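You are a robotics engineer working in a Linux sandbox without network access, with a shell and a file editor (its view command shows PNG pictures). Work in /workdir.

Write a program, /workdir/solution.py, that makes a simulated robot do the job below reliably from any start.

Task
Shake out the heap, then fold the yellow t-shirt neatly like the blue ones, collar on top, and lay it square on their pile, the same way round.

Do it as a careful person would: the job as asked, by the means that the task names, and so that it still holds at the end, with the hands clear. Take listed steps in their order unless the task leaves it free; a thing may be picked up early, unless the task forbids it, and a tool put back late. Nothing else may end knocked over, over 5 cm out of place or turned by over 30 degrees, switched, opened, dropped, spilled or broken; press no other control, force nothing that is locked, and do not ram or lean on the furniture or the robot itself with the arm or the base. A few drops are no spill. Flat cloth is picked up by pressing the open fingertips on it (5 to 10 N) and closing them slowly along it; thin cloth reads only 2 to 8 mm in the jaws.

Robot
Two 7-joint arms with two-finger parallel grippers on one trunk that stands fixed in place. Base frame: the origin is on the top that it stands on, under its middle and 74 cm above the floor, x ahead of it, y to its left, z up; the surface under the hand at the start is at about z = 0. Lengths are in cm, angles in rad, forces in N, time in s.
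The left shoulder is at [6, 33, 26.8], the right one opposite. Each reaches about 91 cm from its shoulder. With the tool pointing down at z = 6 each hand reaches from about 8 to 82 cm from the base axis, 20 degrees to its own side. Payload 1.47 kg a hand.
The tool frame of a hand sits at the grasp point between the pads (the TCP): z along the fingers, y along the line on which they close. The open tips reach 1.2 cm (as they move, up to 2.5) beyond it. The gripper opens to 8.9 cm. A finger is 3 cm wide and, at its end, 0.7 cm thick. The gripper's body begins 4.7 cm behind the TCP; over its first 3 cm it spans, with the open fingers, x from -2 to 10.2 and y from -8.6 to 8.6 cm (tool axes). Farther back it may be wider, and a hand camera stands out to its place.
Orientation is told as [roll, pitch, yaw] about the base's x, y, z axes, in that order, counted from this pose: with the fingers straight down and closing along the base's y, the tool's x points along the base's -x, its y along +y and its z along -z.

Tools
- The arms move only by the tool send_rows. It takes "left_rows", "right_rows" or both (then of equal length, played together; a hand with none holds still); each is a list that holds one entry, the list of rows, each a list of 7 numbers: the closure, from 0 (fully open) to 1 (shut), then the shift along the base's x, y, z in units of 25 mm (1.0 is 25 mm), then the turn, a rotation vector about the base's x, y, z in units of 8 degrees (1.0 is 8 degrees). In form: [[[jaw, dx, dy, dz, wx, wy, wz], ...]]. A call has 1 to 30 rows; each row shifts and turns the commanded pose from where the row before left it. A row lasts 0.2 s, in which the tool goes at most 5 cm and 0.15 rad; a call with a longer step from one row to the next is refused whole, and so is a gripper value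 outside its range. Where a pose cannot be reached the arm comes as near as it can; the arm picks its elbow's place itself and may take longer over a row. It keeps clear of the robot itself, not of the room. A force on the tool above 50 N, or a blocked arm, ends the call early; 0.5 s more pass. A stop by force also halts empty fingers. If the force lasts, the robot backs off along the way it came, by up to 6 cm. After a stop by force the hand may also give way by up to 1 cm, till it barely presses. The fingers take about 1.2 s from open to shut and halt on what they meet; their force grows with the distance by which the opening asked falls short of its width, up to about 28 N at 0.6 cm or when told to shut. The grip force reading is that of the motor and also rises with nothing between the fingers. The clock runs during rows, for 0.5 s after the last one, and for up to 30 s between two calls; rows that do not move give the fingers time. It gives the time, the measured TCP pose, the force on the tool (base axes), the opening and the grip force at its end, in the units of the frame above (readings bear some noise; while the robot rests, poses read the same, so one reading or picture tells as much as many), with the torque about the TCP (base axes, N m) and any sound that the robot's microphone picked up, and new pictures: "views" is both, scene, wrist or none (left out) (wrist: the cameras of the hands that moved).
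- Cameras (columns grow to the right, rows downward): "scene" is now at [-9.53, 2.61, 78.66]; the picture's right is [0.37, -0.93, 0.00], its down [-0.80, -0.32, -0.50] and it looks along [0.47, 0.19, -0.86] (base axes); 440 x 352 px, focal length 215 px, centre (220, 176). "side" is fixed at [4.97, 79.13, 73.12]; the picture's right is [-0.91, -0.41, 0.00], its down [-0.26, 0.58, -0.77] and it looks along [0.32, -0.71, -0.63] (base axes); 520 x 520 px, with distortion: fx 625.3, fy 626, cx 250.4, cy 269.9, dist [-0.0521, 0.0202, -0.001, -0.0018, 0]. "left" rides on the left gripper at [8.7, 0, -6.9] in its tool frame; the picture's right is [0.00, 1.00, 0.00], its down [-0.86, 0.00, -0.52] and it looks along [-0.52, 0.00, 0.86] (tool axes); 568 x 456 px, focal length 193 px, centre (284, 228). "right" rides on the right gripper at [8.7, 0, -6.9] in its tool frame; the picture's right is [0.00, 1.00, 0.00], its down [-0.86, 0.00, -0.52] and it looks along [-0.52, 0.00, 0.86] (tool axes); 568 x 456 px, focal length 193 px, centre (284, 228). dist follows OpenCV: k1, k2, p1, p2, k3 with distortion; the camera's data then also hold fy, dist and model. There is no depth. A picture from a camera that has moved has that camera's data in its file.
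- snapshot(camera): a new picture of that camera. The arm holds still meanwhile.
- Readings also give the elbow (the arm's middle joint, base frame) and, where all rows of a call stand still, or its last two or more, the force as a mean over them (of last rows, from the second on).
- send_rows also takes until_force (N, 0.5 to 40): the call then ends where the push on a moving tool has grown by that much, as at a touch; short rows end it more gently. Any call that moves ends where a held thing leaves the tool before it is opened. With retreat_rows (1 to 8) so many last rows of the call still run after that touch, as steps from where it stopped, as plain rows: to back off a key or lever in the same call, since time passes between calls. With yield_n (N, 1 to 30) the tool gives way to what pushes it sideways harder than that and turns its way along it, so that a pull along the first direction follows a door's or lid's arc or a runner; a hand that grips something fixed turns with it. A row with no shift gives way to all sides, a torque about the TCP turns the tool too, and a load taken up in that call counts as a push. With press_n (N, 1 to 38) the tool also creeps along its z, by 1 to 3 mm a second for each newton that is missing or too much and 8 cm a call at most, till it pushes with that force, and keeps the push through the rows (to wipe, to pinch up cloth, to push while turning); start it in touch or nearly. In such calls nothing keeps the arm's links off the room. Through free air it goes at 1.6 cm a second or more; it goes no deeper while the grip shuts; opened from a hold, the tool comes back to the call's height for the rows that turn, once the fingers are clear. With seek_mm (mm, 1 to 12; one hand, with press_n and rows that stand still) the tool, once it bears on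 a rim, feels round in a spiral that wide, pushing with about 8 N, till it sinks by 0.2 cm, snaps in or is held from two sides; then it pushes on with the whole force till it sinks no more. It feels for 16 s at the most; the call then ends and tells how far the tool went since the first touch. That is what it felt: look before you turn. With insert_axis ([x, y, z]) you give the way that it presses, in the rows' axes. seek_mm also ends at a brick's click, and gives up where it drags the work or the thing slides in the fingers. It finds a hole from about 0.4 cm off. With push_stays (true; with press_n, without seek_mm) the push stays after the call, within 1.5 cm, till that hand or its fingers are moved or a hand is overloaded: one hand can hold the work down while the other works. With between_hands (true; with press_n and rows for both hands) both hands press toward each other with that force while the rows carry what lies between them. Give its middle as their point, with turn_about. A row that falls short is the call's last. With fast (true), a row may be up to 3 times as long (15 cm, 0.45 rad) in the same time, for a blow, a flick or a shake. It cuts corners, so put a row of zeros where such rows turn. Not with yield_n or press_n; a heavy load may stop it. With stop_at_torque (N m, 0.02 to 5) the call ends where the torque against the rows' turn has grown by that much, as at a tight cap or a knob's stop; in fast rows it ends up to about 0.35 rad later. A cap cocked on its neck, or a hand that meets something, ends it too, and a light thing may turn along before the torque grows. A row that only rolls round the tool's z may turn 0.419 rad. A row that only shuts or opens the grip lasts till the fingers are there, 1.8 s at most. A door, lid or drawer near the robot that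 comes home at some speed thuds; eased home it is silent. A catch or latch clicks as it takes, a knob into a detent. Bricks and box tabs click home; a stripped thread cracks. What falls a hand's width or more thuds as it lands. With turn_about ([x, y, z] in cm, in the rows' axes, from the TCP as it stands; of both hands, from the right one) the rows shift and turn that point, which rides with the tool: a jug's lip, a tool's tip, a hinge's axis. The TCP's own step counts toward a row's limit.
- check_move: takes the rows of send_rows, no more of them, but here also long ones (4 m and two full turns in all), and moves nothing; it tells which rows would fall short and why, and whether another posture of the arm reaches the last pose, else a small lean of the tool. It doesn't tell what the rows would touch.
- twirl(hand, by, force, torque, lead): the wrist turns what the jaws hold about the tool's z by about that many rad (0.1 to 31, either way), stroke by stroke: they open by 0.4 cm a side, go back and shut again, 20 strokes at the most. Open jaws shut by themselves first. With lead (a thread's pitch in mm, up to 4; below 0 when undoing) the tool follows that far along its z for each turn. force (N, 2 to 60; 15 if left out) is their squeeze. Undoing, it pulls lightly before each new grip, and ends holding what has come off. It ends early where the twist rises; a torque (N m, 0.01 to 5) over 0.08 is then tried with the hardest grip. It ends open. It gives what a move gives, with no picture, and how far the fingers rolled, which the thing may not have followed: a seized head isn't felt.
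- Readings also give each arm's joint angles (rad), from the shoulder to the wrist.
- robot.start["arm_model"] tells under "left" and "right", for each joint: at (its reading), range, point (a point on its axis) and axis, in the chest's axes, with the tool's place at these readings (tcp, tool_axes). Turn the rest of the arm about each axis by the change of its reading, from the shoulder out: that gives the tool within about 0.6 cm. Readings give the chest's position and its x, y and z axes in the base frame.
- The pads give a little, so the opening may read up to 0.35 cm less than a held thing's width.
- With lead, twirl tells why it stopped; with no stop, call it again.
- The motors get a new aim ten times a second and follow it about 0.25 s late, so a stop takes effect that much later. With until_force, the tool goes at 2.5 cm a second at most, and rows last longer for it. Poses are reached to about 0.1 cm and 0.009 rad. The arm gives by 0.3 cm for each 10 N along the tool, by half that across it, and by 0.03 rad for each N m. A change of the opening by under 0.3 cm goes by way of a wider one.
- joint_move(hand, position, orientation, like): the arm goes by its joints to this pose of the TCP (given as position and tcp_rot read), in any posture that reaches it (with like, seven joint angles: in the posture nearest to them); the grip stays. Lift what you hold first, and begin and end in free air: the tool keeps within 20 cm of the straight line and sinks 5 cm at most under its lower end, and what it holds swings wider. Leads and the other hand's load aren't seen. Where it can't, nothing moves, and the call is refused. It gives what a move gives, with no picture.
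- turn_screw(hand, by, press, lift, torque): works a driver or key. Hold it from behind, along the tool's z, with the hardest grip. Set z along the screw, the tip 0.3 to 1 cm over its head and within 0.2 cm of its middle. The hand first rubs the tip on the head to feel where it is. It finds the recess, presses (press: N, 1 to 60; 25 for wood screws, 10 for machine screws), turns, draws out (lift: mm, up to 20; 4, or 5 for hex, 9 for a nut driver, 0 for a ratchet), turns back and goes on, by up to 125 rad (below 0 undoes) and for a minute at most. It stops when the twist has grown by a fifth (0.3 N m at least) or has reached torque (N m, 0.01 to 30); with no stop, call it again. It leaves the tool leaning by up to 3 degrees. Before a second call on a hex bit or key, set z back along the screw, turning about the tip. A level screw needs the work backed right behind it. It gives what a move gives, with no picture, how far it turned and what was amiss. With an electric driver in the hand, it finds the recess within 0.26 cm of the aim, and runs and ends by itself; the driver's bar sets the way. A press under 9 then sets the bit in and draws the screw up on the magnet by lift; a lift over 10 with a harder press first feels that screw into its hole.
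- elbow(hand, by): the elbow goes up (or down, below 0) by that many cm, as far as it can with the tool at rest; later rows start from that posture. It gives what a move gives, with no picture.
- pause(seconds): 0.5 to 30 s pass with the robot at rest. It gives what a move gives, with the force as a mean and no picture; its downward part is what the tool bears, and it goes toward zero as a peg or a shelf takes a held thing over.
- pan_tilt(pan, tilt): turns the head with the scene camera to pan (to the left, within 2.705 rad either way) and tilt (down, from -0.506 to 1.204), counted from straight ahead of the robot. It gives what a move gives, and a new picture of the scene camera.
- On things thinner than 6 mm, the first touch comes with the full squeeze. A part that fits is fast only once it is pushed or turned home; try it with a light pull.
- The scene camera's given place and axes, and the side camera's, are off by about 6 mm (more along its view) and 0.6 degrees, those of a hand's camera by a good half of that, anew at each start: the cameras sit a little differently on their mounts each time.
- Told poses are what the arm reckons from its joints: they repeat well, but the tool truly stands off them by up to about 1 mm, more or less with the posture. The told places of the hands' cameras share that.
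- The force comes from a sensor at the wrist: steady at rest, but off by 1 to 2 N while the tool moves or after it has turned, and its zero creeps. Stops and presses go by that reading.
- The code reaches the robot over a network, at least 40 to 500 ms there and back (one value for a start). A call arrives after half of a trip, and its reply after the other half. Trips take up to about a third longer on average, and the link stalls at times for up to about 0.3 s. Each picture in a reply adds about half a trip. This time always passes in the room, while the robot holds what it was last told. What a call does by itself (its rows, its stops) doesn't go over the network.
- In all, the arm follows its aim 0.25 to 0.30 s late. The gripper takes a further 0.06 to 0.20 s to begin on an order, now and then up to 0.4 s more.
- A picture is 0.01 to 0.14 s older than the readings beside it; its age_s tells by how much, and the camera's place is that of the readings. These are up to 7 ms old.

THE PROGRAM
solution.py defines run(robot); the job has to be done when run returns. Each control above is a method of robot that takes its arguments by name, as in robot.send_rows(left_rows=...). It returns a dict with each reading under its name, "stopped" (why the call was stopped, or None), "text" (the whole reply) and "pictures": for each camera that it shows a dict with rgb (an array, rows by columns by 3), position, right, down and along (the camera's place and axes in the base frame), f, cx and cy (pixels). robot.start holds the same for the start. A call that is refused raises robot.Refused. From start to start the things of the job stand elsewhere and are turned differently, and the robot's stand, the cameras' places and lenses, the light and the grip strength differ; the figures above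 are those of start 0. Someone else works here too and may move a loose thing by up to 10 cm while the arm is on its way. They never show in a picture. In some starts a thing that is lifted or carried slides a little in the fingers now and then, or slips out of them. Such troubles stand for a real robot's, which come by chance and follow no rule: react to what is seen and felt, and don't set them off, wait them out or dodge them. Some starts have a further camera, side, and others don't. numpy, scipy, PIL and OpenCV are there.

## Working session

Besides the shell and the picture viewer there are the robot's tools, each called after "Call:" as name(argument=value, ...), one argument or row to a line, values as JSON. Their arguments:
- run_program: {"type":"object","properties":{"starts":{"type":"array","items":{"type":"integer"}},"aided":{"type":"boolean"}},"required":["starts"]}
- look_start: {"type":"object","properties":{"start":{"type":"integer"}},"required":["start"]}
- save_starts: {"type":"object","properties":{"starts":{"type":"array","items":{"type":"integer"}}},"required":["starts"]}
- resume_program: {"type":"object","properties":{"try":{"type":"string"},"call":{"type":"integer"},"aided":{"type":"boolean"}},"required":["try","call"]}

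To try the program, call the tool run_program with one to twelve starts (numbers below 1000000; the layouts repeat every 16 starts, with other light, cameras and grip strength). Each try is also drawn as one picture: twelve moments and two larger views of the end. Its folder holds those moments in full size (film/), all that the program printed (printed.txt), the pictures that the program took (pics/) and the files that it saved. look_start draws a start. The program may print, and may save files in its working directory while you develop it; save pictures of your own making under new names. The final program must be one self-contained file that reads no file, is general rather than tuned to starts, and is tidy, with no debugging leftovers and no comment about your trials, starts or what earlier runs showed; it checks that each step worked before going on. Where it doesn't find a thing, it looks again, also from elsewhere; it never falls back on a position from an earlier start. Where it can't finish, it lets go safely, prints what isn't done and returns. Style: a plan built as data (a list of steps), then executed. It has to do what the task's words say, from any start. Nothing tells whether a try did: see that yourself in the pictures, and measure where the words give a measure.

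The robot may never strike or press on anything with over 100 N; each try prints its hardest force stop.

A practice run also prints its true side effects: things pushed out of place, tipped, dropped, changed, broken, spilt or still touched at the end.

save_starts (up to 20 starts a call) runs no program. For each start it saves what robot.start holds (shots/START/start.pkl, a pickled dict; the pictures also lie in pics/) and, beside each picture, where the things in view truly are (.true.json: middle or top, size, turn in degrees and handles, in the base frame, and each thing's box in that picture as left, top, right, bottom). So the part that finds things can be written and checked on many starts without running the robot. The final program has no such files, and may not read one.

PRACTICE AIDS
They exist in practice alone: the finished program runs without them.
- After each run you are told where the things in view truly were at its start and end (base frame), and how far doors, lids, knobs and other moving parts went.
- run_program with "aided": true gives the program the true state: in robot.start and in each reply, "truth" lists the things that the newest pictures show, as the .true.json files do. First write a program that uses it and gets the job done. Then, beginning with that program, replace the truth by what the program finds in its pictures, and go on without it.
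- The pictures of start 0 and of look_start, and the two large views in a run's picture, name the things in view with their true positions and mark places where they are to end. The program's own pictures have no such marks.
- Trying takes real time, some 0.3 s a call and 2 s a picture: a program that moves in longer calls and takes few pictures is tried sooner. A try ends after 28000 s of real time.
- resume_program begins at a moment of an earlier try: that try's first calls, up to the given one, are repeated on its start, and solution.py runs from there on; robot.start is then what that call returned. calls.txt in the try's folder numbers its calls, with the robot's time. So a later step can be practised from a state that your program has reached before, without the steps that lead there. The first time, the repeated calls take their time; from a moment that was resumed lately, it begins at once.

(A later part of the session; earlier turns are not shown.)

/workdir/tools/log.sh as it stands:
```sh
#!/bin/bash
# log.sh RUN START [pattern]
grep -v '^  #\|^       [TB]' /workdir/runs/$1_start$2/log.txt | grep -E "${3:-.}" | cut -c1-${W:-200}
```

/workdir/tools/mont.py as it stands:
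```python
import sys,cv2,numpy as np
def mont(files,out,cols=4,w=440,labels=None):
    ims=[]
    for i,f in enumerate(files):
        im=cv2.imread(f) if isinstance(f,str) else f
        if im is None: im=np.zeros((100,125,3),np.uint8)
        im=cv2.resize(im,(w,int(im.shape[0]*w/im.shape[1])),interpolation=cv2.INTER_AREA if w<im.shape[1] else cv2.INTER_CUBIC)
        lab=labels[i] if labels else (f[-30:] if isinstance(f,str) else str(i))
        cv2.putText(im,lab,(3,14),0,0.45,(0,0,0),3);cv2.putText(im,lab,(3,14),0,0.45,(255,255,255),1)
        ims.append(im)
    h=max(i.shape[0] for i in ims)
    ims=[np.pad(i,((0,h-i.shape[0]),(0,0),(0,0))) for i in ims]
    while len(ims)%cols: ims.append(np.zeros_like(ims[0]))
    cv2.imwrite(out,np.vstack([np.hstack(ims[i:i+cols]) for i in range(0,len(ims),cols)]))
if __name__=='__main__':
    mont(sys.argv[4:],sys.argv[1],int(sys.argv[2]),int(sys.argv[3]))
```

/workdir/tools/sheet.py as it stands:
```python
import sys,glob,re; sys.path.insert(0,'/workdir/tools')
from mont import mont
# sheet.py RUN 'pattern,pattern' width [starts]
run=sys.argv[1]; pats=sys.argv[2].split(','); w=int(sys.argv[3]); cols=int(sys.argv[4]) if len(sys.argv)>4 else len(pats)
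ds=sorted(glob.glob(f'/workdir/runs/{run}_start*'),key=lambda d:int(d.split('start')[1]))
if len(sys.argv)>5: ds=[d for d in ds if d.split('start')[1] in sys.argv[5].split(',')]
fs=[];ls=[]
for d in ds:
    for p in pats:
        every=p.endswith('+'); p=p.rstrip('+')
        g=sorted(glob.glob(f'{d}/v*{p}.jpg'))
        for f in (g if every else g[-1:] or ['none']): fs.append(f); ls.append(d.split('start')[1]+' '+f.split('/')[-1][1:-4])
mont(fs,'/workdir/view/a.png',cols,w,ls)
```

```bash
cd /workdir && W=170 tools/log.sh 027 8 'STEP|push|pile|station|packet|SETBACK|^table' | grep -v '^off' | head -70
```

```text
STEP look over the table @0 r0
pile <16.8 96.3 -2.2deg 27.8x22.9> <16.8 95.5 0.0deg 23.5x20.0>
table 74.0 16.5 46.5 <44.7 31.4 -8.0deg 49.0x34.6> <16.8 95.5 0.0deg 24.5x21.0>
STEP have the pile out of the way @10 r24
STEP pick up the heap @10 r24
STEP shake it out @19 r78
STEP take its lowest corner @21 r165
STEP lay it out corner to corner @31 r414
STEP lay it flat by the hem @41 r574
STEP see that it lies flat @55 r739
STEP fold in the right side @58 r746
STEP fold in the left side @69 r845
STEP fold the collar end over @91 r994
STEP see that it is folded neatly @104 r1169
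packet <60.3 28.6 -11.8deg 24.1x21.4> 0.914
JUDGE packet 0 {'t is too long or short': 0.23, ' is too wide or narrow': 0.21, 'ed shirt is not square': 0.82, 'r is not in the middle': 0.57, 'olded shirt is creased': 
STEP bring the pile up to it @106 r1176
pile <16.6 96.3 -1.9deg 27.9x23.0> <16.5 95.7 -1.9deg 23.4x20.2>
station <34.2 35.6 -11.8deg 27.8x22.9>
push plan 10.91 [10.  +0.j  38.3 -9.6j  0. -33.j ] [-0.4  -0.43  0.66]
push (10+0j) -0.4 (-15.4+3.8j) 1.47
pile <25.7 95.3 -16.7deg 28.1x23.0> <25.5 94.8 -17.1deg 23.3x20.4>
push plan 11.0 [-3.  +0.j 42.1-11.j  0. -33.j] [-0.06 -0.51  0.66]
push (-3+0j) -0.06 (15.4-1.9j) 1.42
pile <22.6 96.2 -19.8deg 27.9x23.0> <22.3 95.8 -21.0deg 23.3x20.4>
push plan 8.52 [19.  +0.j  19.8 -5.1j  0. -33.j ] [-0.76  0.57  0.33]
push (19+0j) -0.76 (-15.4+3.8j) 1.27
pile <40.6 88.5 -32.8deg 28.1x24.0> <41.2 87.2 -35.8deg 23.1x20.4>
push plan 6.47 [-19.  +0.j   12.4-56.7j   0.  +0.j ] [ 0.76 -0.39  0.  ]
push (-19+0j) 0.76 (15.4+3.8j) 1.37
pile <22.2 97.4 -14.3deg 27.9x24.9> <21.0 96.1 -11.3deg 22.7x20.3>
push plan 10.73 [25.  +0.j  15.9 -4.4j  0. -33.j ] [-1.    0.71  0.33]
push (25+0j) -1.0 (-15.4+3.8j) 1.35
pile <44.8 81.8 -34.5deg 24.2x21.4> <44.6 82.5 -34.8deg 23.0x20.4>
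push plan 4.74 [-10.  +0.j    8.7-49.4j   0.  +0.j ] [ 0.4 -0.   0. ]
push (-10+0j) 0.4 (15.4+3.8j) 1.28
pile <36.3 87.0 -21.8deg 24.9x21.5> <36.2 87.4 -19.8deg 23.1x20.4>
push plan 4.65 [-6.  +0.j  12.8-51.6j  0.  +0.j ] [ 0.24 -0.07  0.  ]
push (-6+0j) 0.24 (15.4+3.8j) 1.23
pile <31.8 88.9 -11.3deg 24.1x21.3> <31.4 89.5 -12.1deg 23.0x20.4>
push plan 4.11 [ 0. +0.j  13.-51.8j  0. +0.j ] [ 0.   -0.01  0.  ]
push (13-51.8j) -0.01 (-2.9+12.9j) 0.85
pile <31.8 88.9 -11.3deg 24.0x21.3> <31.4 89.5 -11.8deg 23.0x20.4>
push plan 4.12 [ 0. +0.j  13.-51.8j  0. +0.j ] [ 0.   -0.01  0.  ]
push (13-51.8j) -0.01 (-2.9+12.9j) 0.85
pile <30.3 91.6 -10.5deg 28.0x26.2> <31.4 89.4 -11.9deg 23.0x20.4>
SETBACK bring the pile up to it the pile could not be pushed into place
STEP bring the pile up to it @157 r1294
pile <30.3 91.7 -11.0deg 28.1x26.2> <31.3 89.5 -12.1deg 23.0x20.4>
station <34.2 35.6 -11.8deg 27.8x22.9>
push plan 5.14 [-10.  +0.j   13.9-56.5j   0.  +0.j ] [ 0.4  -0.41  0.  ]
push (-10+0j) 0.4 (15.4+3.8j) 1.17
pile <20.1 94.4 -2.6deg 28.0x26.0> <21.0 92.4 -2.3deg 23.3x20.3>
push plan 7.95 [-10.  +0.j   45.9-10.2j   0. -33.j ] [-0.4  -0.09  0.33]
push (-10+0j) -0.4 (15.4-3.8j) 1.71
pile <10.2 96.7 -24.1deg 27.9x26.6> <10.4 94.5 -25.9deg 23.1x20.6>
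push plan 5.05 [33.  +0.j   8.9-47.2j  0.  +0.j ] [0.   0.22 0.  ]
push (33+0j) 0.0 (-15.4+0j) 1.49
pile <39.6 83.4 -24.0deg 28.0x26.8> <39.8 81.3 -25.2deg 23.0x20.6>
push plan 3.5 [0.  +0.j  9.6-47.2j 0.  +0.j ] [0.   0.21 0.  ]
push (9.6-47.2j) 0.21 (-2.7+12.9j) 0.85
pile <39.6 83.4 -24.0deg 27.9x26.8> <39.8 81.3 -25.0deg 23.0x20.6>
push plan 3.49 [0.  +0.j  9.6-47.2j 0.  +0.j ] [0.   0.21 0.  ]
push (9.6-47.2j) 0.21 (-2.7+12.9j) 0.85
pile <39.6 83.4 -24.0deg 28.0x26.8> <39.8 81.4 -25.8deg 23.0x20.7>
push plan 3.49 [0.  +0.j  9.6-47.2j 0.  +0.j ] [0.   0.21 0.  ]
push (9.6-47.2j) 0.21 (-2.7+12.9j) 0.85
pile <39.6 83.4 -24.0deg 28.0x26.8> <39.8 81.3 -25.0deg 23.1x20.6>
push plan 3.49 [0.  +0.j  9.6-47.2j 0.  +0.j ] [0.   0.21 0.  ]
push (9.6-47.2j) 0.21 (-2.8+12.9j) 0.85
```

```bash
cd /workdir && grep -n -B14 -A4 'SETBACK fold in the right' runs/027_start11/log.txt | grep -v '       [TB]' | cut -c1-250; echo; grep -n -B14 -A3 'SETBACK lay it on the pile' runs/027_start11/log.txt | grep -v '       [TB]' | cut -c1-250
```

```text
160-  #101 r1168 t233.3  L[29.6 -2.7 44.6] F[0.2 0.2 0.4] o8.84 j7 1.1 ez57 R[31.9 -44.6 40.3] F[-0.2 0.0 0.1] o8.87 j7 0.3 ez54
162-side -1 <38.1 -2.7 -10.7deg 48.7x34.9> 16.7 21.2 21.6 17.7 17.5 17.5 17.4 17.4 17.6 | 16.7 21.2 20.7 18.5 17.7 17.8 17.5 17.3 16.7
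163-flap -1 [-12.2  18.8  10.8   0. ] right -0.2
164-flap -1 [22.  14.7  9.4  0.4] left -3.44
165-  #103 r1173 t239.7  L[55.9 -22.7 15.6] F[1.1 0.7 0.5] o4.28 j7 -2.5 ez41 R[22.1 -20.9 15.4] F[0.0 -0.2 0.0] o4.28 j7 0.5 ez45
167-hover right 0.0 0.0
168-  #105 r1174 t240.9  L[56.0 -23.0 6.8] F[1.7 0.6 1.1] o4.28 j7 -2.5 ez37 R[22.2 -20.8 6.5] F[-0.1 0.1 0.0] o4.25 j7 0.5 ez52
169-  #106 r1179 t242.1  L[56.0 -22.9 3.0] F[0.1 1.7 5.9] o4.32 j7 -2.5 ez36 R[22.5 -20.5 2.5] F[1.1 2.3 7.3] o4.39 j7 0.5 ez55
170-  #107 r1183 t242.9  L[56.1 -22.9 3.0] F[0.1 2.2 7.5] o4.32 j7 -2.5 ez36 R[22.4 -20.6 2.3] F[0.4 1.7 5.2] o4.45 j7 0.5 ez55
171-  #108 r1191 t244.3 stopped in row 4 (right hand): the force on the tool passed its limit at 50 N (the readings are from after the stop); the commanded pose is now the measured one L[56.3 -22.6 3.0] F[0.3 0.4 3.1] o2.45 j7 -2.5 ez36 R[22.5 -20.4 
172-off left [1.71 0.03] [ 56.9 -21.5  -0.3] stops so far: 1, the hardest at 50 N | stopped in row 4 (right hand): the force on the tool passed its limit at 50 N (the readings are from after the stop); the commanded pose is now the measured one
173-off right [1.45 0.05] [ 22.6 -19.1  -0.4] stops so far: 1, the hardest at 50 N | stopped in row 4 (right hand): the force on the tool passed its limit at 50 N (the readings are from after the stop); the commanded pose is now the measured one
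174:SETBACK fold in the right side stopped in row 4 (right hand): the force on the tool passed its limit at 50 N (the readings are from after the stop); the commanded pose is now the measured one
175-  #109 r1201 t246.4  L[56.3 -22.5 2.8] F[0.5 0.4 1.9] o6.26 j7 -2.5 ez35 R[22.4 -20.6 2.4] F[-0.1 -0.5 2.1] o6.29 j7 0.5 ez55
176-  #110 r1205 t247.9  L[56.2 -22.3 20.2] F[1.0 0.4 0.2] o6.26 j7 -2.5 ez43 R[22.2 -20.8 20.3] F[-0.1 0.1 0.0] o6.26 j7 0.5 ez45
177-STEP fold in the right side @110 r1205
178-  #111 r1208 t254.1  L[29.7 -2.6 44.3] F[-0.2 0.0 0.3] o8.84 j7 1.1 ez57 R[31.9 -44.9 40.3] F[0.0 0.5 -0.1] o8.87 j7 0.4 ez54

277-  #165 r1466 t389.7  L[42.9 -5.3 44.5] F[1.6 -0.7 0.1] o8.84 j7 0.9 ez55 R[31.8 -47.4 40.3] F[-0.3 0.3 -0.1] o8.87 j7 0.4 ez54
280-packet <51.4 -5.3 -9.3deg 23.2x21.0> 0.922
281-  #167 r1468 t393.3  L[42.8 4.4 15.5] F[0.5 -0.2 0.1] o4.25 j7 2.1 ez56 R[39.6 -12.0 15.4] F[-0.4 0.3 -0.1] o4.32 j7 1.9 ez56
286-hover left 0.0 0.0
287-  #169 r1473 t395.2  L[42.8 4.4 6.5] F[0.6 -0.2 0.0] o4.25 j7 2.1 ez54 R[39.5 -12.0 6.4] F[-0.6 0.4 -0.2] o4.32 j7 2.1 ez56
288-  #170 r1479 t396.5 stopped in row 3 (right hand): the force on the tool passed its limit at 50 N (the readings are from after the stop); the commanded pose is now the measured one L[42.9 4.3 3.3] F[0.6 -0.5 2.3] o4.25 j7 2.2 ez53 R[39.6 -12.0 3.
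289-off left [1.2 0. ] [42.7  4.2 -0.4] stops so far: 2, the hardest at 50 N | stopped in row 3 (right hand): the force on the tool passed its limit at 50 N (the readings are from after the stop); the commanded pose is now the measured one
290-off right [1.23 0.01] [ 39.7 -12.   -0.4] stops so far: 2, the hardest at 50 N | stopped in row 3 (right hand): the force on the tool passed its limit at 50 N (the readings are from after the stop); the commanded pose is now the measured one
291:SETBACK lay it on the pile stopped in row 3 (right hand): the force on the tool passed its limit at 50 N (the readings are from after the stop); the commanded pose is now the measured one
292-  #171 r1488 t397.8  L[42.8 4.3 3.2] F[0.4 -0.3 0.4] o6.29 j7 2.2 ez53 R[39.6 -12.0 3.2] F[-0.7 0.3 0.5] o6.19 j7 2.2 ez55
293-  #172 r1494 t399.3  L[42.9 4.4 20.5] F[0.3 0.4 0.1] o6.29 j7 2.0 ez56 R[39.5 -12.0 20.4] F[-0.6 0.2 -0.3] o6.19 j7 1.9 ez56
294-STEP have the pile out of the way @172 r1494
```

```bash
cd /workdir && sed -n '171p;288p' runs/027_start11/log.txt | cut -c170-420; sed -n '262,287p' runs/027_start11/log.txt | cut -c1-200; ls runs/027_start11 | tr '\n' ' '; grep -c . runs/027_start11/calls.txt; grep -n 'force on the tool' runs/0*/log.txt | grep '  #' | cut -c1-90
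```

```text
easured one L[56.3 -22.6 3.0] F[0.3 0.4 3.1] o2.45 j7 -2.5 ez36 R[22.5 -20.4 2.6] F[-1.7 1.1 6.5] o2.58 j7 0.6 ez55
easured one L[42.9 4.3 3.3] F[0.6 -0.5 2.3] o4.25 j7 2.2 ez53 R[39.6 -12.0 3.3] F[-0.7 0.8 1.8] o4.32 j7 2.2 ez55
       B fold 32.7 57.5 4.0 -9.0
       B fold 33.7 57.0 1.9 -12.0
pile <32.7 57.9 -10.3deg 28.0x23.3> <32.7 58.1 -10.6deg 23.2x20.3>
push plan 2.38 [0.  +0.j  2.3-59.3j 0.  +0.j ] [0.   0.01 0.  ]
push (2.3-59.3j) 0.01 (-0.5+13j) 2.2
  #159 r1452 t370.6  L[35.0 73.1 12.7] F[-1.1 0.0 -0.4] o8.84 j7 0.3 ez54 R[31.9 -18.0 40.3] F[-0.3 0.2 -0.2] o8.87 j7 1.0 ez54
  #160 r1455 t375.5  L[35.0 73.1 1.7] F[0.1 -0.2 -0.3] o8.84 j7 0.3 ez50 R[31.9 -18.0 40.3] F[-0.2 0.2 -0.1] o8.87 j7 1.0 ez54
  #161 r1461 t382.1  L[26.7 14.4 1.6] F[0.8 2.8 0.1] o8.84 j7 1.7 ez56 R[31.9 -18.0 40.3] F[-0.2 0.3 0.1] o8.87 j7 1.0 ez54
  #162 r1462 t385.3  L[27.0 14.3 14.6] F[0.0 -0.2 -0.4] o8.84 j7 1.7 ez53 R[31.9 -18.0 40.3] F[-0.2 0.5 0.1] o8.87 j7 1.0 ez54
  #163 r1464 t388.1  L[24.5 -0.8 46.5] F[1.2 -0.5 0.1] o8.84 j7 1.0 ez56 R[31.8 -42.9 40.3] F[-0.3 0.5 -0.1] o8.87 j7 0.5 ez53
       T [63.1 -5.7 1.0] [61.9 -10.3 1.4] [46.9 -12.7 0.9] [48.6 5.1 0.5] n[62.2 -8.5 1.2] 0.27 3.7
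       B fold 24.7 -0.5 4.0 -9.0
       B fold 25.7 -1.0 1.9 -11.0
pile <24.7 -0.1 -9.9deg 28.0x23.3> <24.5 -0.0 -10.8deg 23.0x20.3>
STEP lay it on the pile @164 r1465
  #165 r1466 t389.7  L[42.9 -5.3 44.5] F[1.6 -0.7 0.1] o8.84 j7 0.9 ez55 R[31.8 -47.4 40.3] F[-0.3 0.3 -0.1] o8.87 j7 0.4 ez54
       T [63.1 -5.7 1.0] [61.9 -10.3 1.4] [46.9 -12.7 0.9] [48.6 5.1 0.5] n[62.2 -8.5 1.2] 0.27 3.7
       B fold 24.7 -0.5 4.0 -9.0
packet <51.4 -5.3 -9.3deg 23.2x21.0> 0.922
  #167 r1468 t393.3  L[42.8 4.4 15.5] F[0.5 -0.2 0.1] o4.25 j7 2.1 ez56 R[39.6 -12.0 15.4] F[-0.4 0.3 -0.1] o4.32 j7 1.9 ez56
       T [63.1 -5.7 1.0] [61.9 -10.3 1.4] [46.9 -12.7 0.9] [48.6 5.1 0.5] n[62.2 -8.5 1.2] 0.27 3.7
       B fold 24.7 -0.5 4.0 -9.0
       B fold 25.7 -1.0 1.9 -11.0
       B pile 25.3 -0.4 0.5 -10.0
hover left 0.0 0.0
  #169 r1473 t395.2  L[42.8 4.4 6.5] F[0.6 -0.2 0.0] o4.25 j7 2.1 ez54 R[39.5 -12.0 6.4] F[-0.6 0.4 -0.2] o4.32 j7 2.1 ez56
calls.txt film film.png log.txt pics printed.txt solution.py state008.pkl state018.pkl state020.pkl state029.pkl state039.pkl state049.pkl state051.pkl state060.pkl state069.pkl state084.pkl state097.pkl state100.pkl state110.pkl state121.pkl state132.pkl state142.pkl state145.pkl state164.pkl state172.pkl state185.pkl state195.pkl state197.pkl state211.pkl state213.pkl state225.pkl state234.pkl state238.pkl state246.pkl state248.pkl state257.pkl state266.pkl state280.pkl state293.pkl state296.pkl state307.pkl state319.pkl state329.pkl state334.pkl state342.pkl state344.pkl state353.pkl state361.pkl state363.pkl v001_pile.jpg v001_pile.pkl v002_survey.jpg v002_survey.pkl v003_heap.jpg v003_heap.pkl v004_line.jpg v004_line.pkl v005_diag.jpg v005_diag.pkl v006_sleeves.jpg v006_sleeves.pkl v007_line.jpg v007_line.pkl v008_diag.jpg v008_diag.pkl v009_sleeves.jpg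 v009_sleeves.pkl v010_open.jpg v010_open.pkl v011_flat.jpg v011_flat.pkl v012_side.jpg v012_side.pkl v013_side.jpg v013_side.pkl v014_side.jpg v014_side.pkl v015_side.jpg v015_side.pkl v016_side.jpg v016_side.pkl v017_strip.jpg v017_strip.pkl v018_packet.jpg v018_packet.pkl v019_pile.jpg v019_pile.pkl v020_pile.jpg v020_pile.pkl v021_pile.jpg v021_pile.pkl v022_pile.jpg v022_pile.pkl v023_packet.jpg v023_packet.pkl v024_pile.jpg v024_pile.pkl v025_pile.jpg v025_pile.pkl v026_pile.jpg v026_pile.pkl v027_heap.jpg v027_heap.pkl v028_line.jpg v028_line.pkl v029_line.jpg v029_line.pkl v030_diag.jpg v030_diag.pkl v031_heap.jpg v031_heap.pkl v032_line.jpg v032_line.pkl v033_diag.jpg v033_diag.pkl v034_sleeves.jpg v034_sleeves.pkl v035_open.jpg v035_open.pkl v036_flat.jpg v036_flat.pkl v037_side.jpg v037_side.pkl v038_side.jpg v038_side.pkl v039_side.jpg v039_side.pkl v040_side.jpg v040_side.pkl v041_strip.jpg v041_strip.pkl v042_packet.jpg v042_packet.pkl v043_heap.jpg v043_heap.pkl v044_heap.jpg v044_heap.pkl 364
runs/007_start0/log.txt:33:  #16 r484 t64.2 stopped in row 16 (right hand): the force on t
runs/007_start0/log.txt:90:  #25 r617 t92.7 stopped in row 15 (right hand): the force on t
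runs/007_start1/log.txt:78:  #24 r646 t95.0 stopped in row 18 (right hand): the force on t
runs/007_start13/log.txt:52:  #12 r254 t44.0 stopped in row 6 (right hand): the force on t
runs/007_start15/log.txt:51:  #24 r713 t102.8 stopped in row 17 (left hand): the force on 
runs/007_start5/log.txt:52:  #12 r217 t39.5 stopped in row 6 (right hand): the force on th
runs/007_start7/log.txt:80:  #16 r314 t53.0 stopped in row 1 (right hand): the force on th
runs/007_start7/log.txt:195:  #26 r395 t77.0 stopped in row 1 (right hand): the force on t
runs/007_start8/log.txt:136:  #22 r484 t84.3 stopped in row 3 (right hand): the force on t
runs/007_start9/log.txt:32:  #15 r452 t59.7 stopped in row 20 (right hand): the force on t
runs/008_start0/log.txt:34:  #17 r673 t56.5 stopped in row 4 (left hand): the force on the
runs/008_start1/log.txt:32:  #16 r752 t51.4 stopped in row 4 (left hand): the force on the
runs/008_start1/log.txt:39:  #18 r841 t56.4 stopped in row 7 (left hand): the force on the
runs/008_start11/log.txt:30:  #15 r693 t53.1 stopped in row 3 (left hand): the force on th
runs/008_start11/log.txt:37:  #17 r772 t57.8 stopped in row 7 (left hand): the force on th
runs/008_start12/log.txt:32:  #16 r547 t53.1 stopped in row 5 (left hand): the force on th
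runs/008_start12/log.txt:55:  #26 r795 t91.2 stopped in row 4 (left hand): the force on th
runs/008_start12/log.txt:77:  #35 r954 t125.2 stopped in row 6 (left hand): the force on t
runs/008_start13/log.txt:32:  #16 r580 t56.1 stopped in row 5 (left hand): the force on th
runs/008_start13/log.txt:39:  #18 r649 t61.8 stopped in row 7 (left hand): the force on th
runs/008_start15/log.txt:32:  #16 r594 t58.9 stopped in row 4 (left hand): the force on th
runs/008_start15/log.txt:56:  #25 r907 t94.8 stopped in row 3 (left hand): the force on th
runs/008_start2/log.txt:32:  #16 r758 t58.9 stopped in row 4 (right hand): the force on th
runs/008_start2/log.txt:39:  #18 r832 t64.1 stopped in row 7 (left hand): the force on the
runs/008_start3/log.txt:32:  #16 r665 t50.0 stopped in row 4 (left hand): the force on the
runs/008_start5/log.txt:32:  #16 r667 t54.6 stopped in row 3 (left hand): the force on the
runs/008_start5/log.txt:39:  #18 r749 t60.4 stopped in row 7 (left hand): the force on the
runs/008_start7/log.txt:32:  #16 r503 t53.3 stopped in row 4 (left hand): the force on the
runs/008_start7/log.txt:53:  #25 r867 t99.6 stopped in row 5 (left hand): the force on the
runs/008_start7/log.txt:75:  #34 r1015 t132.7 stopped in row 6 (right hand): the force on 
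runs/008_start8/log.txt:32:  #16 r559 t53.3 stopped in row 4 (right hand): the force on th
runs/008_start9/log.txt:32:  #16 r568 t60.0 stopped in row 7 (left hand): the force on the
runs/008_start9/log.txt:39:  #18 r634 t65.3 stopped in row 7 (left hand): the force on the
runs/012_start7/log.txt:7:  #3 r98 t264.9 stopped in row 9 (left hand): the force on the t
runs/013_start7/log.txt:10:  #4 r15 t264.8 stopped in row 8 (left hand): the force on the 
runs/015_start7/log.txt:7:  #3 r12 t264.8 stopped in row 10 (left hand): the force on the 
runs/015_start7/log.txt:14:  #5 r16 t267.0 stopped in row 2 (left hand): the force on the 
runs/015_start7/log.txt:37:  #12 r27 t278.2 stopped in row 7 (left hand): the force on the
runs/015_start7/log.txt:66:  #21 r48 t293.6 stopped in row 6 (left hand): the force on the
runs/020_start7/log.txt:78:  #36 r42 t52.4 stopped in row 2 (right hand): the force on the
runs/020_start7/log.txt:160:  #71 r84 t112.2 stopped in row 30 (left hand): the force on t
runs/020_start7/log.txt:168:  #74 r90 t123.0 stopped in row 28 (left hand): the force on t
runs/020_start7/log.txt:178:  #78 r97 t134.3 stopped in row 3 (left hand): the force on th
runs/020_start7/log.txt:188:  #82 r108 t146.4 stopped in row 8 (left hand): the force on t
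runs/020_start7/log.txt:205:  #89 r127 t168.2 stopped in row 24 (left hand): the force on 
runs/020_start7/log.txt:213:  #92 r134 t178.8 stopped in row 18 (left hand): the force on 
runs/020_start7/log.txt:221:  #95 r144 t193.7 stopped in row 30 (left hand): the force on 
runs/020_start7/log.txt:231:  #99 r152 t206.4 stopped in row 10 (left hand): the force on 
runs/023_start0/log.txt:39:  #28 r610 t78.5 stopped in row 6 (left hand): the force on the
runs/023_start0/log.txt:84:  #60 r1143 t146.4 stopped in row 11 (left hand): the force on 
runs/023_start0/log.txt:125:  #90 r1613 t218.3 stopped in row 25 (right hand): the force o
runs/023_start0/log.txt:147:  #106 r1771 t251.4 stopped in row 6 (right hand): the force o
runs/023_start0/log.txt:193:  #139 r2151 t318.9 stopped in row 18 (right hand): the force 
runs/023_start0/log.txt:215:  #155 r2287 t350.3 stopped in row 9 (right hand): the force o
runs/023_start1/log.txt:41:  #27 r619 t75.5 stopped in row 30 (right hand): the force on t
runs/023_start1/log.txt:63:  #43 r870 t108.5 stopped in row 5 (right hand): the force on t
runs/023_start1/log.txt:87:  #59 r1061 t142.3 stopped in row 7 (right hand): the force on 
runs/023_start11/log.txt:43:  #28 r594 t73.1 stopped in row 6 (left hand): the force on th
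runs/023_start11/log.txt:65:  #44 r893 t103.1 stopped in row 4 (right hand): the force on 
runs/023_start11/log.txt:89:  #60 r1094 t134.6 stopped in row 6 (right hand): the force on
runs/023_start12/log.txt:38:  #27 r575 t76.7 stopped in row 29 (left hand): the force on t
runs/023_start12/log.txt:60:  #43 r861 t109.5 stopped in row 4 (right hand): the force on 
runs/023_start12/log.txt:84:  #59 r1061 t142.4 stopped in row 6 (left hand): the force on 
runs/023_start12/log.txt:251:  #164 r2036 t399.9 stopped in row 6 (left hand): the force o
runs/023_start13/log.txt:39:  #27 r624 t76.2 stopped in row 28 (right hand): the force on 
runs/023_start13/log.txt:61:  #43 r900 t110.0 stopped in row 5 (left hand): the force on t
runs/023_start13/log.txt:85:  #59 r1114 t147.1 stopped in row 7 (left hand): the force on 
runs/023_start13/log.txt:286:  #185 r2227 t475.7 stopped in row 3 (left hand): the force o
runs/023_start13/log.txt:296:  #190 r2263 t492.1 stopped in row 5 (left hand): the force o
runs/023_start15/log.txt:40:  #27 r594 t75.1 stopped in row 29 (left hand): the force on t
runs/023_start15/log.txt:85:  #59 r1300 t154.8 stopped in row 30 (left hand): the force on
runs/023_start15/log.txt:115:  #79 r1644 t197.7 stopped in row 7 (left hand): the force on
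runs/023_start15/log.txt:139:  #95 r1798 t231.1 stopped in row 6 (left hand): the force on
runs/023_start15/log.txt:180:  #126 r2212 t313.8 stopped in row 10 (right hand): the force
runs/023_start15/log.txt:205:  #142 r2353 t346.9 stopped in row 5 (left hand): the force o
runs/023_start15/log.txt:233:  #160 r2603 t397.1 stopped in row 27 (left hand): the force 
runs/023_start15/log.txt:255:  #176 r2724 t429.6 stopped in row 5 (left hand): the force o
runs/023_start2/log.txt:42:  #27 r558 t74.9 stopped in row 28 (left hand): the force on th
runs/023_start2/log.txt:64:  #43 r821 t107.9 stopped in row 9 (right hand): the force on t
runs/023_start2/log.txt:159:  #108 r1998 t266.6 stopped in row 5 (left hand): the force on
runs/023_start2/log.txt:203:  #137 r2441 t348.6 stopped in row 27 (right hand): the force 
runs/023_start2/log.txt:248:  #169 r2795 t432.2 stopped in row 30 (left hand): the force o
runs/023_start2/log.txt:273:  #185 r2947 t470.2 stopped in row 5 (left hand): the force on
runs/023_start2/log.txt:297:  #201 r3054 t502.9 stopped in row 6 (right hand): the force o
runs/023_start3/log.txt:41:  #27 r625 t77.8 stopped in row 28 (right hand): the force on t
runs/023_start3/log.txt:86:  #59 r1305 t153.6 stopped in row 27 (left hand): the force on 
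runs/023_start3/log.txt:108:  #75 r1511 t188.8 stopped in row 5 (right hand): the force on
runs/023_start3/log.txt:154:  #108 r1909 t266.1 stopped in row 7 (left hand): the force on
runs/023_start3/log.txt:176:  #124 r2108 t299.6 stopped in row 5 (left hand): the force on
runs/023_start3/log.txt:237:  #168 r2641 t417.5 stopped in row 27 (left hand): the force o
runs/023_start3/log.txt:261:  #184 r2758 t452.1 stopped in row 6 (left hand): the force on
runs/023_start3/log.txt:322:  #228 r3259 t565.9 stopped in row 28 (right hand): the force 
runs/023_start5/log.txt:39:  #27 r611 t78.2 stopped in row 24 (left hand): the force on th
runs/023_start5/log.txt:61:  #43 r881 t111.6 stopped in row 4 (right hand): the force on t
runs/023_start5/log.txt:85:  #59 r1089 t147.8 stopped in row 6 (left hand): the force on t
runs/023_start7/log.txt:40:  #27 r635 t79.7 stopped in row 26 (right hand): the force on t
runs/023_start7/log.txt:62:  #43 r884 t113.2 stopped in row 5 (right hand): the force on t
runs/023_start7/log.txt:86:  #59 r1085 t150.0 stopped in row 6 (left hand): the force on t
runs/023_start8/log.txt:39:  #28 r668 t83.5 stopped in row 5 (left hand): the force on the
runs/023_start8/log.txt:63:  #44 r907 t118.2 stopped in row 7 (right hand): the force on t
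runs/023_start9/log.txt:39:  #27 r654 t81.9 stopped in row 30 (right hand): the force on t
runs/023_start9/log.txt:84:  #59 r1261 t161.5 stopped in row 30 (left hand): the force on 
runs/023_start9/log.txt:109:  #75 r1505 t196.6 stopped in row 6 (right hand): the force on
runs/023_start9/log.txt:133:  #91 r1650 t230.4 stopped in row 6 (right hand): the force on
runs/023_start9/log.txt:173:  #121 r2067 t309.5 stopped in row 3 (left hand): the force on
runs/023_start9/log.txt:233:  #165 r2619 t425.3 stopped in row 28 (left hand): the force o
runs/023_start9/log.txt:255:  #181 r2738 t459.6 stopped in row 6 (right hand): the force o
runs/023_start9/log.txt:280:  #198 r2910 t499.4 stopped in row 18 (right hand): the force 
runs/023_start9/log.txt:326:  #228 r3076 t577.3 stopped in row 7 (left hand): the force on
runs/026_start0/log.txt:45:  #31 r657 t88.2 stopped in row 5 (left hand): the force on the
runs/026_start0/log.txt:70:  #48 r853 t120.9 stopped in row 4 (left hand): the force on th
runs/026_start0/log.txt:98:  #67 r1030 t158.7 stopped in row 5 (left hand): the force on t
runs/026_start0/log.txt:166:  #116 r1984 t279.1 stopped in row 30 (right hand): the force 
runs/026_start0/log.txt:230:  #163 r2687 t387.2 stopped in row 18 (right hand): the force 
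runs/026_start10/log.txt:68:  #46 r1056 t114.7 stopped in row 29 (right hand): the force o
runs/026_start10/log.txt:95:  #64 r1260 t147.2 stopped in row 5 (left hand): the force on 
runs/026_start10/log.txt:118:  #80 r1433 t183.1 stopped in row 8 (right hand): the force o
runs/026_start10/log.txt:145:  #98 r1612 t222.8 stopped in row 4 (left hand): the force on
runs/026_start10/log.txt:172:  #116 r1776 t261.8 stopped in row 4 (left hand): the force o
runs/026_start10/log.txt:199:  #134 r1996 t301.7 stopped in row 4 (left hand): the force o
runs/026_start11/log.txt:51:  #32 r675 t78.0 stopped in row 8 (right hand): the force on t
< truncated lines 151-319 >
... row 6 (left hand): the force o
runs/027_start8/log.txt:760:  #387 r1725 t1091.6 stopped in row 6 (left hand): the force o
runs/027_start8/log.txt:771:  #392 r1735 t1106.0 stopped in row 6 (left hand): the force o
runs/027_start8/log.txt:782:  #397 r1745 t1120.3 stopped in row 6 (left hand): the force o
runs/027_start8/log.txt:803:  #406 r1758 t1140.2 stopped in row 6 (left hand): the force o
runs/027_start8/log.txt:814:  #411 r1767 t1154.1 stopped in row 6 (left hand): the force o
runs/027_start8/log.txt:825:  #416 r1776 t1168.1 stopped in row 6 (left hand): the force o
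runs/027_start8/log.txt:836:  #421 r1785 t1182.8 stopped in row 6 (left hand): the force o
runs/027_start8/log.txt:847:  #426 r1795 t1196.8 stopped in row 6 (left hand): the force o
runs/027_start8/log.txt:858:  #431 r1804 t1211.4 stopped in row 6 (left hand): the force o
runs/027_start8/log.txt:869:  #436 r1813 t1226.8 stopped in row 6 (left hand): the force o
runs/027_start8/log.txt:880:  #441 r1823 t1241.3 stopped in row 6 (left hand): the force o
runs/027_start8/log.txt:891:  #446 r1831 t1255.0 stopped in row 6 (left hand): the force o
runs/027_start8/log.txt:912:  #455 r1843 t1273.7 stopped in row 6 (left hand): the force o
runs/027_start8/log.txt:922:  #460 r1852 t1289.4 stopped in row 6 (left hand): the force o
runs/027_start8/log.txt:933:  #465 r1861 t1304.6 stopped in row 6 (left hand): the force o
runs/027_start8/log.txt:944:  #470 r1870 t1319.1 stopped in row 6 (left hand): the force o
runs/027_start8/log.txt:955:  #475 r1879 t1334.2 stopped in row 6 (left hand): the force o
runs/027_start8/log.txt:966:  #480 r1888 t1348.7 stopped in row 6 (left hand): the force o
runs/027_start8/log.txt:977:  #485 r1897 t1362.2 stopped in row 6 (left hand): the force o
runs/027_start8/log.txt:988:  #490 r1906 t1376.0 stopped in row 6 (left hand): the force o
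runs/027_start8/log.txt:999:  #495 r1915 t1391.2 stopped in row 6 (left hand): the force o
runs/027_start8/log.txt:1020:  #504 r1928 t1410.4 stopped in row 6 (left hand): the force 
runs/027_start8/log.txt:1031:  #509 r1937 t1425.8 stopped in row 6 (left hand): the force 
runs/027_start8/log.txt:1041:  #514 r1946 t1440.4 stopped in row 6 (left hand): the force 
runs/027_start8/log.txt:1052:  #519 r1955 t1454.2 stopped in row 6 (left hand): the force 
runs/027_start8/log.txt:1063:  #524 r1963 t1468.1 stopped in row 6 (left hand): the force 
runs/027_start8/log.txt:1074:  #529 r1971 t1481.7 stopped in row 6 (left hand): the force 
runs/027_start8/log.txt:1085:  #534 r1980 t1495.7 stopped in row 6 (left hand): the force 
runs/027_start8/log.txt:1096:  #539 r1988 t1510.5 stopped in row 6 (left hand): the force 
runs/027_start8/log.txt:1107:  #544 r1997 t1525.5 stopped in row 6 (left hand): the force 
runs/027_start8/log.txt:1128:  #553 r2010 t1544.8 stopped in row 6 (left hand): the force 
runs/027_start8/log.txt:1139:  #558 r2018 t1558.5 stopped in row 6 (left hand): the force 
runs/027_start8/log.txt:1150:  #563 r2027 t1572.7 stopped in row 6 (left hand): the force 
runs/027_start8/log.txt:1161:  #568 r2037 t1587.3 stopped in row 6 (left hand): the force 
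runs/027_start8/log.txt:1172:  #573 r2046 t1601.3 stopped in row 6 (left hand): the force 
runs/027_start8/log.txt:1183:  #578 r2056 t1615.5 stopped in row 6 (left hand): the force 
runs/027_start8/log.txt:1194:  #583 r2065 t1629.8 stopped in row 6 (left hand): the force 
runs/027_start8/log.txt:1205:  #588 r2074 t1643.5 stopped in row 6 (left hand): the force 
runs/027_start8/log.txt:1216:  #593 r2083 t1657.2 stopped in row 6 (left hand): the force 
runs/027_start8/log.txt:1236:  #602 r2096 t1676.9 stopped in row 6 (left hand): the force 
runs/027_start8/log.txt:1247:  #607 r2104 t1692.2 stopped in row 6 (left hand): the force 
runs/027_start8/log.txt:1258:  #612 r2114 t1707.5 stopped in row 6 (left hand): the force 
runs/027_start8/log.txt:1269:  #617 r2123 t1722.4 stopped in row 6 (left hand): the force 
runs/027_start8/log.txt:1280:  #622 r2133 t1738.5 stopped in row 6 (left hand): the force 
runs/027_start8/log.txt:1291:  #627 r2143 t1752.4 stopped in row 6 (left hand): the force 
runs/027_start8/log.txt:1302:  #632 r2151 t1766.1 stopped in row 6 (left hand): the force 
runs/027_start8/log.txt:1313:  #637 r2160 t1779.7 stopped in row 6 (left hand): the force 
runs/027_start8/log.txt:1324:  #642 r2169 t1793.3 stopped in row 6 (left hand): the force 
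runs/027_start8/log.txt:1345:  #651 r2181 t1812.8 stopped in row 6 (left hand): the force 
runs/027_start8/log.txt:1356:  #656 r2190 t1826.8 stopped in row 6 (left hand): the force 
runs/027_start8/log.txt:1367:  #661 r2199 t1841.3 stopped in row 6 (left hand): the force 
runs/027_start8/log.txt:1378:  #666 r2208 t1855.9 stopped in row 6 (left hand): the force 
runs/027_start8/log.txt:1389:  #671 r2218 t1871.2 stopped in row 6 (left hand): the force 
runs/027_start8/log.txt:1400:  #676 r2227 t1884.9 stopped in row 6 (left hand): the force 
runs/027_start8/log.txt:1411:  #681 r2236 t1899.3 stopped in row 6 (left hand): the force 
runs/027_start8/log.txt:1422:  #686 r2251 t1914.1 stopped in row 6 (left hand): the force 
runs/027_start8/log.txt:1433:  #691 r2260 t1927.8 stopped in row 6 (left hand): the force 
runs/027_start8/log.txt:1454:  #700 r2275 t1947.9 stopped in row 6 (left hand): the force 
runs/027_start8/log.txt:1465:  #705 r2286 t1962.4 stopped in row 6 (left hand): the force 
runs/027_start8/log.txt:1476:  #710 r2297 t1976.1 stopped in row 6 (left hand): the force 
runs/027_start8/log.txt:1487:  #715 r2308 t1990.0 stopped in row 6 (left hand): the force 
runs/027_start8/log.txt:1497:  #720 r2318 t2005.4 stopped in row 6 (left hand): the force 
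runs/027_start8/log.txt:1508:  #725 r2328 t2019.8 stopped in row 6 (left hand): the force 
runs/027_start8/log.txt:1519:  #730 r2338 t2034.0 stopped in row 6 (left hand): the force 
runs/027_start8/log.txt:1530:  #735 r2347 t2047.8 stopped in row 6 (left hand): the force 
runs/027_start8/log.txt:1541:  #740 r2357 t2061.9 stopped in row 6 (left hand): the force 
runs/027_start8/log.txt:1562:  #749 r2373 t2081.6 stopped in row 6 (left hand): the force 
runs/027_start8/log.txt:1573:  #754 r2383 t2095.0 stopped in row 6 (left hand): the force 
runs/027_start8/log.txt:1584:  #759 r2392 t2109.1 stopped in row 6 (left hand): the force 
runs/027_start8/log.txt:1595:  #764 r2401 t2122.8 stopped in row 6 (left hand): the force 
runs/027_start8/log.txt:1606:  #769 r2410 t2136.3 stopped in row 6 (left hand): the force 
runs/027_start8/log.txt:1617:  #774 r2419 t2152.4 stopped in row 6 (left hand): the force 
runs/027_start8/log.txt:1628:  #779 r2428 t2166.2 stopped in row 6 (left hand): the force 
runs/027_start8/log.txt:1639:  #784 r2442 t2180.7 stopped in row 6 (left hand): the force 
runs/027_start8/log.txt:1650:  #789 r2451 t2194.4 stopped in row 6 (left hand): the force 
runs/027_start8/log.txt:1671:  #798 r2464 t2213.8 stopped in row 6 (left hand): the force 
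runs/027_start8/log.txt:1682:  #803 r2474 t2229.1 stopped in row 6 (left hand): the force 
runs/027_start8/log.txt:1693:  #808 r2483 t2243.5 stopped in row 6 (left hand): the force 
runs/027_start8/log.txt:1704:  #813 r2494 t2258.0 stopped in row 6 (left hand): the force 
runs/027_start8/log.txt:1715:  #818 r2504 t2274.0 stopped in row 6 (left hand): the force 
runs/027_start8/log.txt:1726:  #823 r2514 t2290.1 stopped in row 6 (left hand): the force 
runs/027_start8/log.txt:1737:  #828 r2526 t2304.4 stopped in row 6 (left hand): the force 
runs/027_start8/log.txt:1748:  #833 r2537 t2318.8 stopped in row 6 (left hand): the force 
runs/027_start8/log.txt:1759:  #838 r2546 t2333.1 stopped in row 6 (left hand): the force 
runs/027_start8/log.txt:1778:  #847 r2560 t2353.2 stopped in row 6 (left hand): the force 
runs/027_start8/log.txt:1789:  #852 r2569 t2367.3 stopped in row 6 (left hand): the force 
runs/027_start8/log.txt:1800:  #857 r2579 t2381.9 stopped in row 6 (left hand): the force 
runs/027_start8/log.txt:1811:  #862 r2588 t2396.1 stopped in row 6 (left hand): the force 
runs/027_start8/log.txt:1822:  #867 r2597 t2411.4 stopped in row 6 (left hand): the force 
runs/027_start8/log.txt:1833:  #872 r2606 t2425.2 stopped in row 6 (left hand): the force 
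runs/027_start8/log.txt:1844:  #877 r2617 t2438.7 stopped in row 6 (left hand): the force 
runs/027_start8/log.txt:1855:  #882 r2639 t2452.3 stopped in row 6 (left hand): the force 
runs/027_start8/log.txt:1866:  #887 r2651 t2468.2 stopped in row 6 (left hand): the force 
runs/027_start8/log.txt:1887:  #896 r2667 t2488.4 stopped in row 6 (left hand): the force 
runs/027_start8/log.txt:1898:  #901 r2678 t2503.5 stopped in row 6 (left hand): the force 
runs/027_start8/log.txt:1909:  #906 r2688 t2518.6 stopped in row 6 (left hand): the force 
runs/027_start8/log.txt:1920:  #911 r2699 t2532.4 stopped in row 6 (left hand): the force 
runs/027_start8/log.txt:1931:  #916 r2710 t2546.1 stopped in row 6 (left hand): the force 
runs/027_start8/log.txt:1942:  #921 r2719 t2559.7 stopped in row 6 (left hand): the force 
runs/027_start8/log.txt:1953:  #926 r2729 t2573.5 stopped in row 6 (left hand): the force 
runs/027_start8/log.txt:1964:  #931 r2738 t2587.1 stopped in row 6 (left hand): the force 
runs/027_start8/log.txt:1975:  #936 r2752 t2602.1 stopped in row 6 (left hand): the force 
runs/027_start8/log.txt:1995:  #945 r2769 t2621.7 stopped in row 6 (left hand): the force 
runs/027_start8/log.txt:2006:  #950 r2780 t2636.2 stopped in row 6 (left hand): the force 
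runs/027_start8/log.txt:2017:  #955 r2789 t2650.5 stopped in row 6 (left hand): the force 
runs/027_start8/log.txt:2028:  #960 r2800 t2664.6 stopped in row 6 (left hand): the force 
runs/027_start8/log.txt:2039:  #965 r2810 t2678.5 stopped in row 6 (left hand): the force 
runs/027_start8/log.txt:2050:  #970 r2820 t2692.6 stopped in row 6 (left hand): the force 
runs/027_start8/log.txt:2061:  #975 r2829 t2707.4 stopped in row 6 (left hand): the force 
runs/027_start8/log.txt:2072:  #980 r2839 t2722.7 stopped in row 6 (left hand): the force 
runs/027_start8/log.txt:2083:  #985 r2849 t2737.8 stopped in row 6 (left hand): the force 
runs/027_start8/log.txt:2104:  #994 r2862 t2759.2 stopped in row 6 (left hand): the force 
runs/027_start8/log.txt:2115:  #999 r2872 t2773.5 stopped in row 6 (left hand): the force 
runs/027_start8/log.txt:2126:  #1004 r2881 t2788.2 stopped in row 6 (left hand): the force
runs/027_start8/log.txt:2137:  #1009 r2890 t2801.7 stopped in row 6 (left hand): the force
runs/027_start8/log.txt:2148:  #1014 r2900 t2816.0 stopped in row 6 (left hand): the force
runs/027_start8/log.txt:2159:  #1019 r2911 t2830.8 stopped in row 6 (left hand): the force
runs/027_start8/log.txt:2170:  #1024 r2920 t2845.1 stopped in row 6 (left hand): the force
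runs/027_start8/log.txt:2181:  #1029 r2932 t2859.3 stopped in row 6 (left hand): the force
runs/027_start8/log.txt:2192:  #1034 r2943 t2874.8 stopped in row 6 (left hand): the force
runs/027_start8/log.txt:2213:  #1043 r2957 t2894.8 stopped in row 6 (left hand): the force
runs/027_start8/log.txt:2224:  #1048 r2967 t2908.7 stopped in row 6 (left hand): the force
runs/027_start8/log.txt:2235:  #1053 r2977 t2923.8 stopped in row 6 (left hand): the force
runs/027_start8/log.txt:2246:  #1058 r2986 t2938.3 stopped in row 6 (left hand): the force
runs/027_start8/log.txt:2257:  #1063 r2995 t2952.9 stopped in row 6 (left hand): the force
runs/027_start8/log.txt:2268:  #1068 r3005 t2967.6 stopped in row 6 (left hand): the force
runs/027_start8/log.txt:2279:  #1073 r3015 t2982.2 stopped in row 6 (left hand): the force
runs/027_start8/log.txt:2290:  #1078 r3025 t2996.5 stopped in row 6 (left hand): the force
runs/027_start8/log.txt:2301:  #1083 r3035 t3010.5 stopped in row 6 (left hand): the force
runs/027_start8/log.txt:2322:  #1092 r3048 t3030.6 stopped in row 6 (left hand): the force
runs/027_start8/log.txt:2333:  #1097 r3056 t3044.6 stopped in row 6 (left hand): the force
runs/027_start8/log.txt:2344:  #1102 r3065 t3058.5 stopped in row 6 (left hand): the force
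runs/027_start8/log.txt:2355:  #1107 r3075 t3074.0 stopped in row 6 (left hand): the force
runs/027_start8/log.txt:2366:  #1112 r3084 t3088.3 stopped in row 6 (left hand): the force
runs/027_start8/log.txt:2377:  #1117 r3094 t3103.6 stopped in row 6 (left hand): the force
runs/027_start8/log.txt:2388:  #1122 r3104 t3118.2 stopped in row 6 (left hand): the force
runs/027_start8/log.txt:2399:  #1127 r3113 t3133.7 stopped in row 6 (left hand): the force
runs/027_start8/log.txt:2410:  #1132 r3122 t3148.2 stopped in row 6 (left hand): the force
runs/027_start8/log.txt:2431:  #1141 r3134 t3167.7 stopped in row 6 (left hand): the force
runs/027_start8/log.txt:2442:  #1146 r3143 t3182.8 stopped in row 6 (left hand): the force
runs/027_start8/log.txt:2453:  #1151 r3152 t3198.7 stopped in row 6 (left hand): the force
runs/027_start8/log.txt:2464:  #1156 r3162 t3213.8 stopped in row 6 (left hand): the force
runs/027_start8/log.txt:2474:  #1161 r3171 t3228.3 stopped in row 6 (left hand): the force
runs/027_start8/log.txt:2485:  #1166 r3179 t3242.4 stopped in row 6 (left hand): the force
runs/027_start8/log.txt:2496:  #1171 r3188 t3256.1 stopped in row 6 (left hand): the force
runs/027_start8/log.txt:2507:  #1176 r3197 t3271.4 stopped in row 6 (left hand): the force
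runs/027_start8/log.txt:2518:  #1181 r3206 t3286.0 stopped in row 6 (left hand): the force
runs/027_start8/log.txt:2539:  #1190 r3218 t3305.9 stopped in row 6 (left hand): the force
runs/027_start8/log.txt:2550:  #1195 r3227 t3319.6 stopped in row 6 (left hand): the force
runs/027_start8/log.txt:2561:  #1200 r3236 t3334.8 stopped in row 6 (left hand): the force
runs/027_start8/log.txt:2572:  #1205 r3245 t3349.2 stopped in row 6 (left hand): the force
runs/027_start8/log.txt:2583:  #1210 r3255 t3364.3 stopped in row 6 (left hand): the force
runs/027_start8/log.txt:2594:  #1215 r3266 t3377.9 stopped in row 6 (left hand): the force
runs/027_start8/log.txt:2605:  #1220 r3274 t3392.3 stopped in row 6 (left hand): the force
runs/027_start8/log.txt:2616:  #1225 r3284 t3407.9 stopped in row 6 (left hand): the force
runs/027_start8/log.txt:2627:  #1230 r3293 t3422.3 stopped in row 6 (left hand): the force
runs/027_start9/log.txt:51:  #34 r548 t93.4 stopped in row 27 (right hand): the force on t
runs/027_start9/log.txt:74:  #50 r742 t131.2 stopped in row 12 (right hand): the force on 
runs/027_start9/log.txt:124:  #82 r1161 t221.1 stopped in row 22 (right hand): the force o
runs/027_start9/log.txt:147:  #98 r1341 t259.5 stopped in row 12 (right hand): the force o
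runs/027_start9/log.txt:168:  #113 r1466 t297.3 stopped in row 5 (left hand): the force on
runs/027_start9/log.txt:218:  #147 r1837 t386.6 stopped in row 23 (right hand): the force 
runs/027_start9/log.txt:243:  #164 r1975 t423.6 stopped in row 9 (left hand): the force on
runs/027_start9/log.txt:264:  #179 r2089 t462.4 stopped in row 5 (right hand): the force o
```

```bash
cd /workdir && timeout 100 python3 tools/sheet.py 027 'survey,pile+,packet+' 300 7 11,1 2>/dev/null
```

```text
(no output)
```

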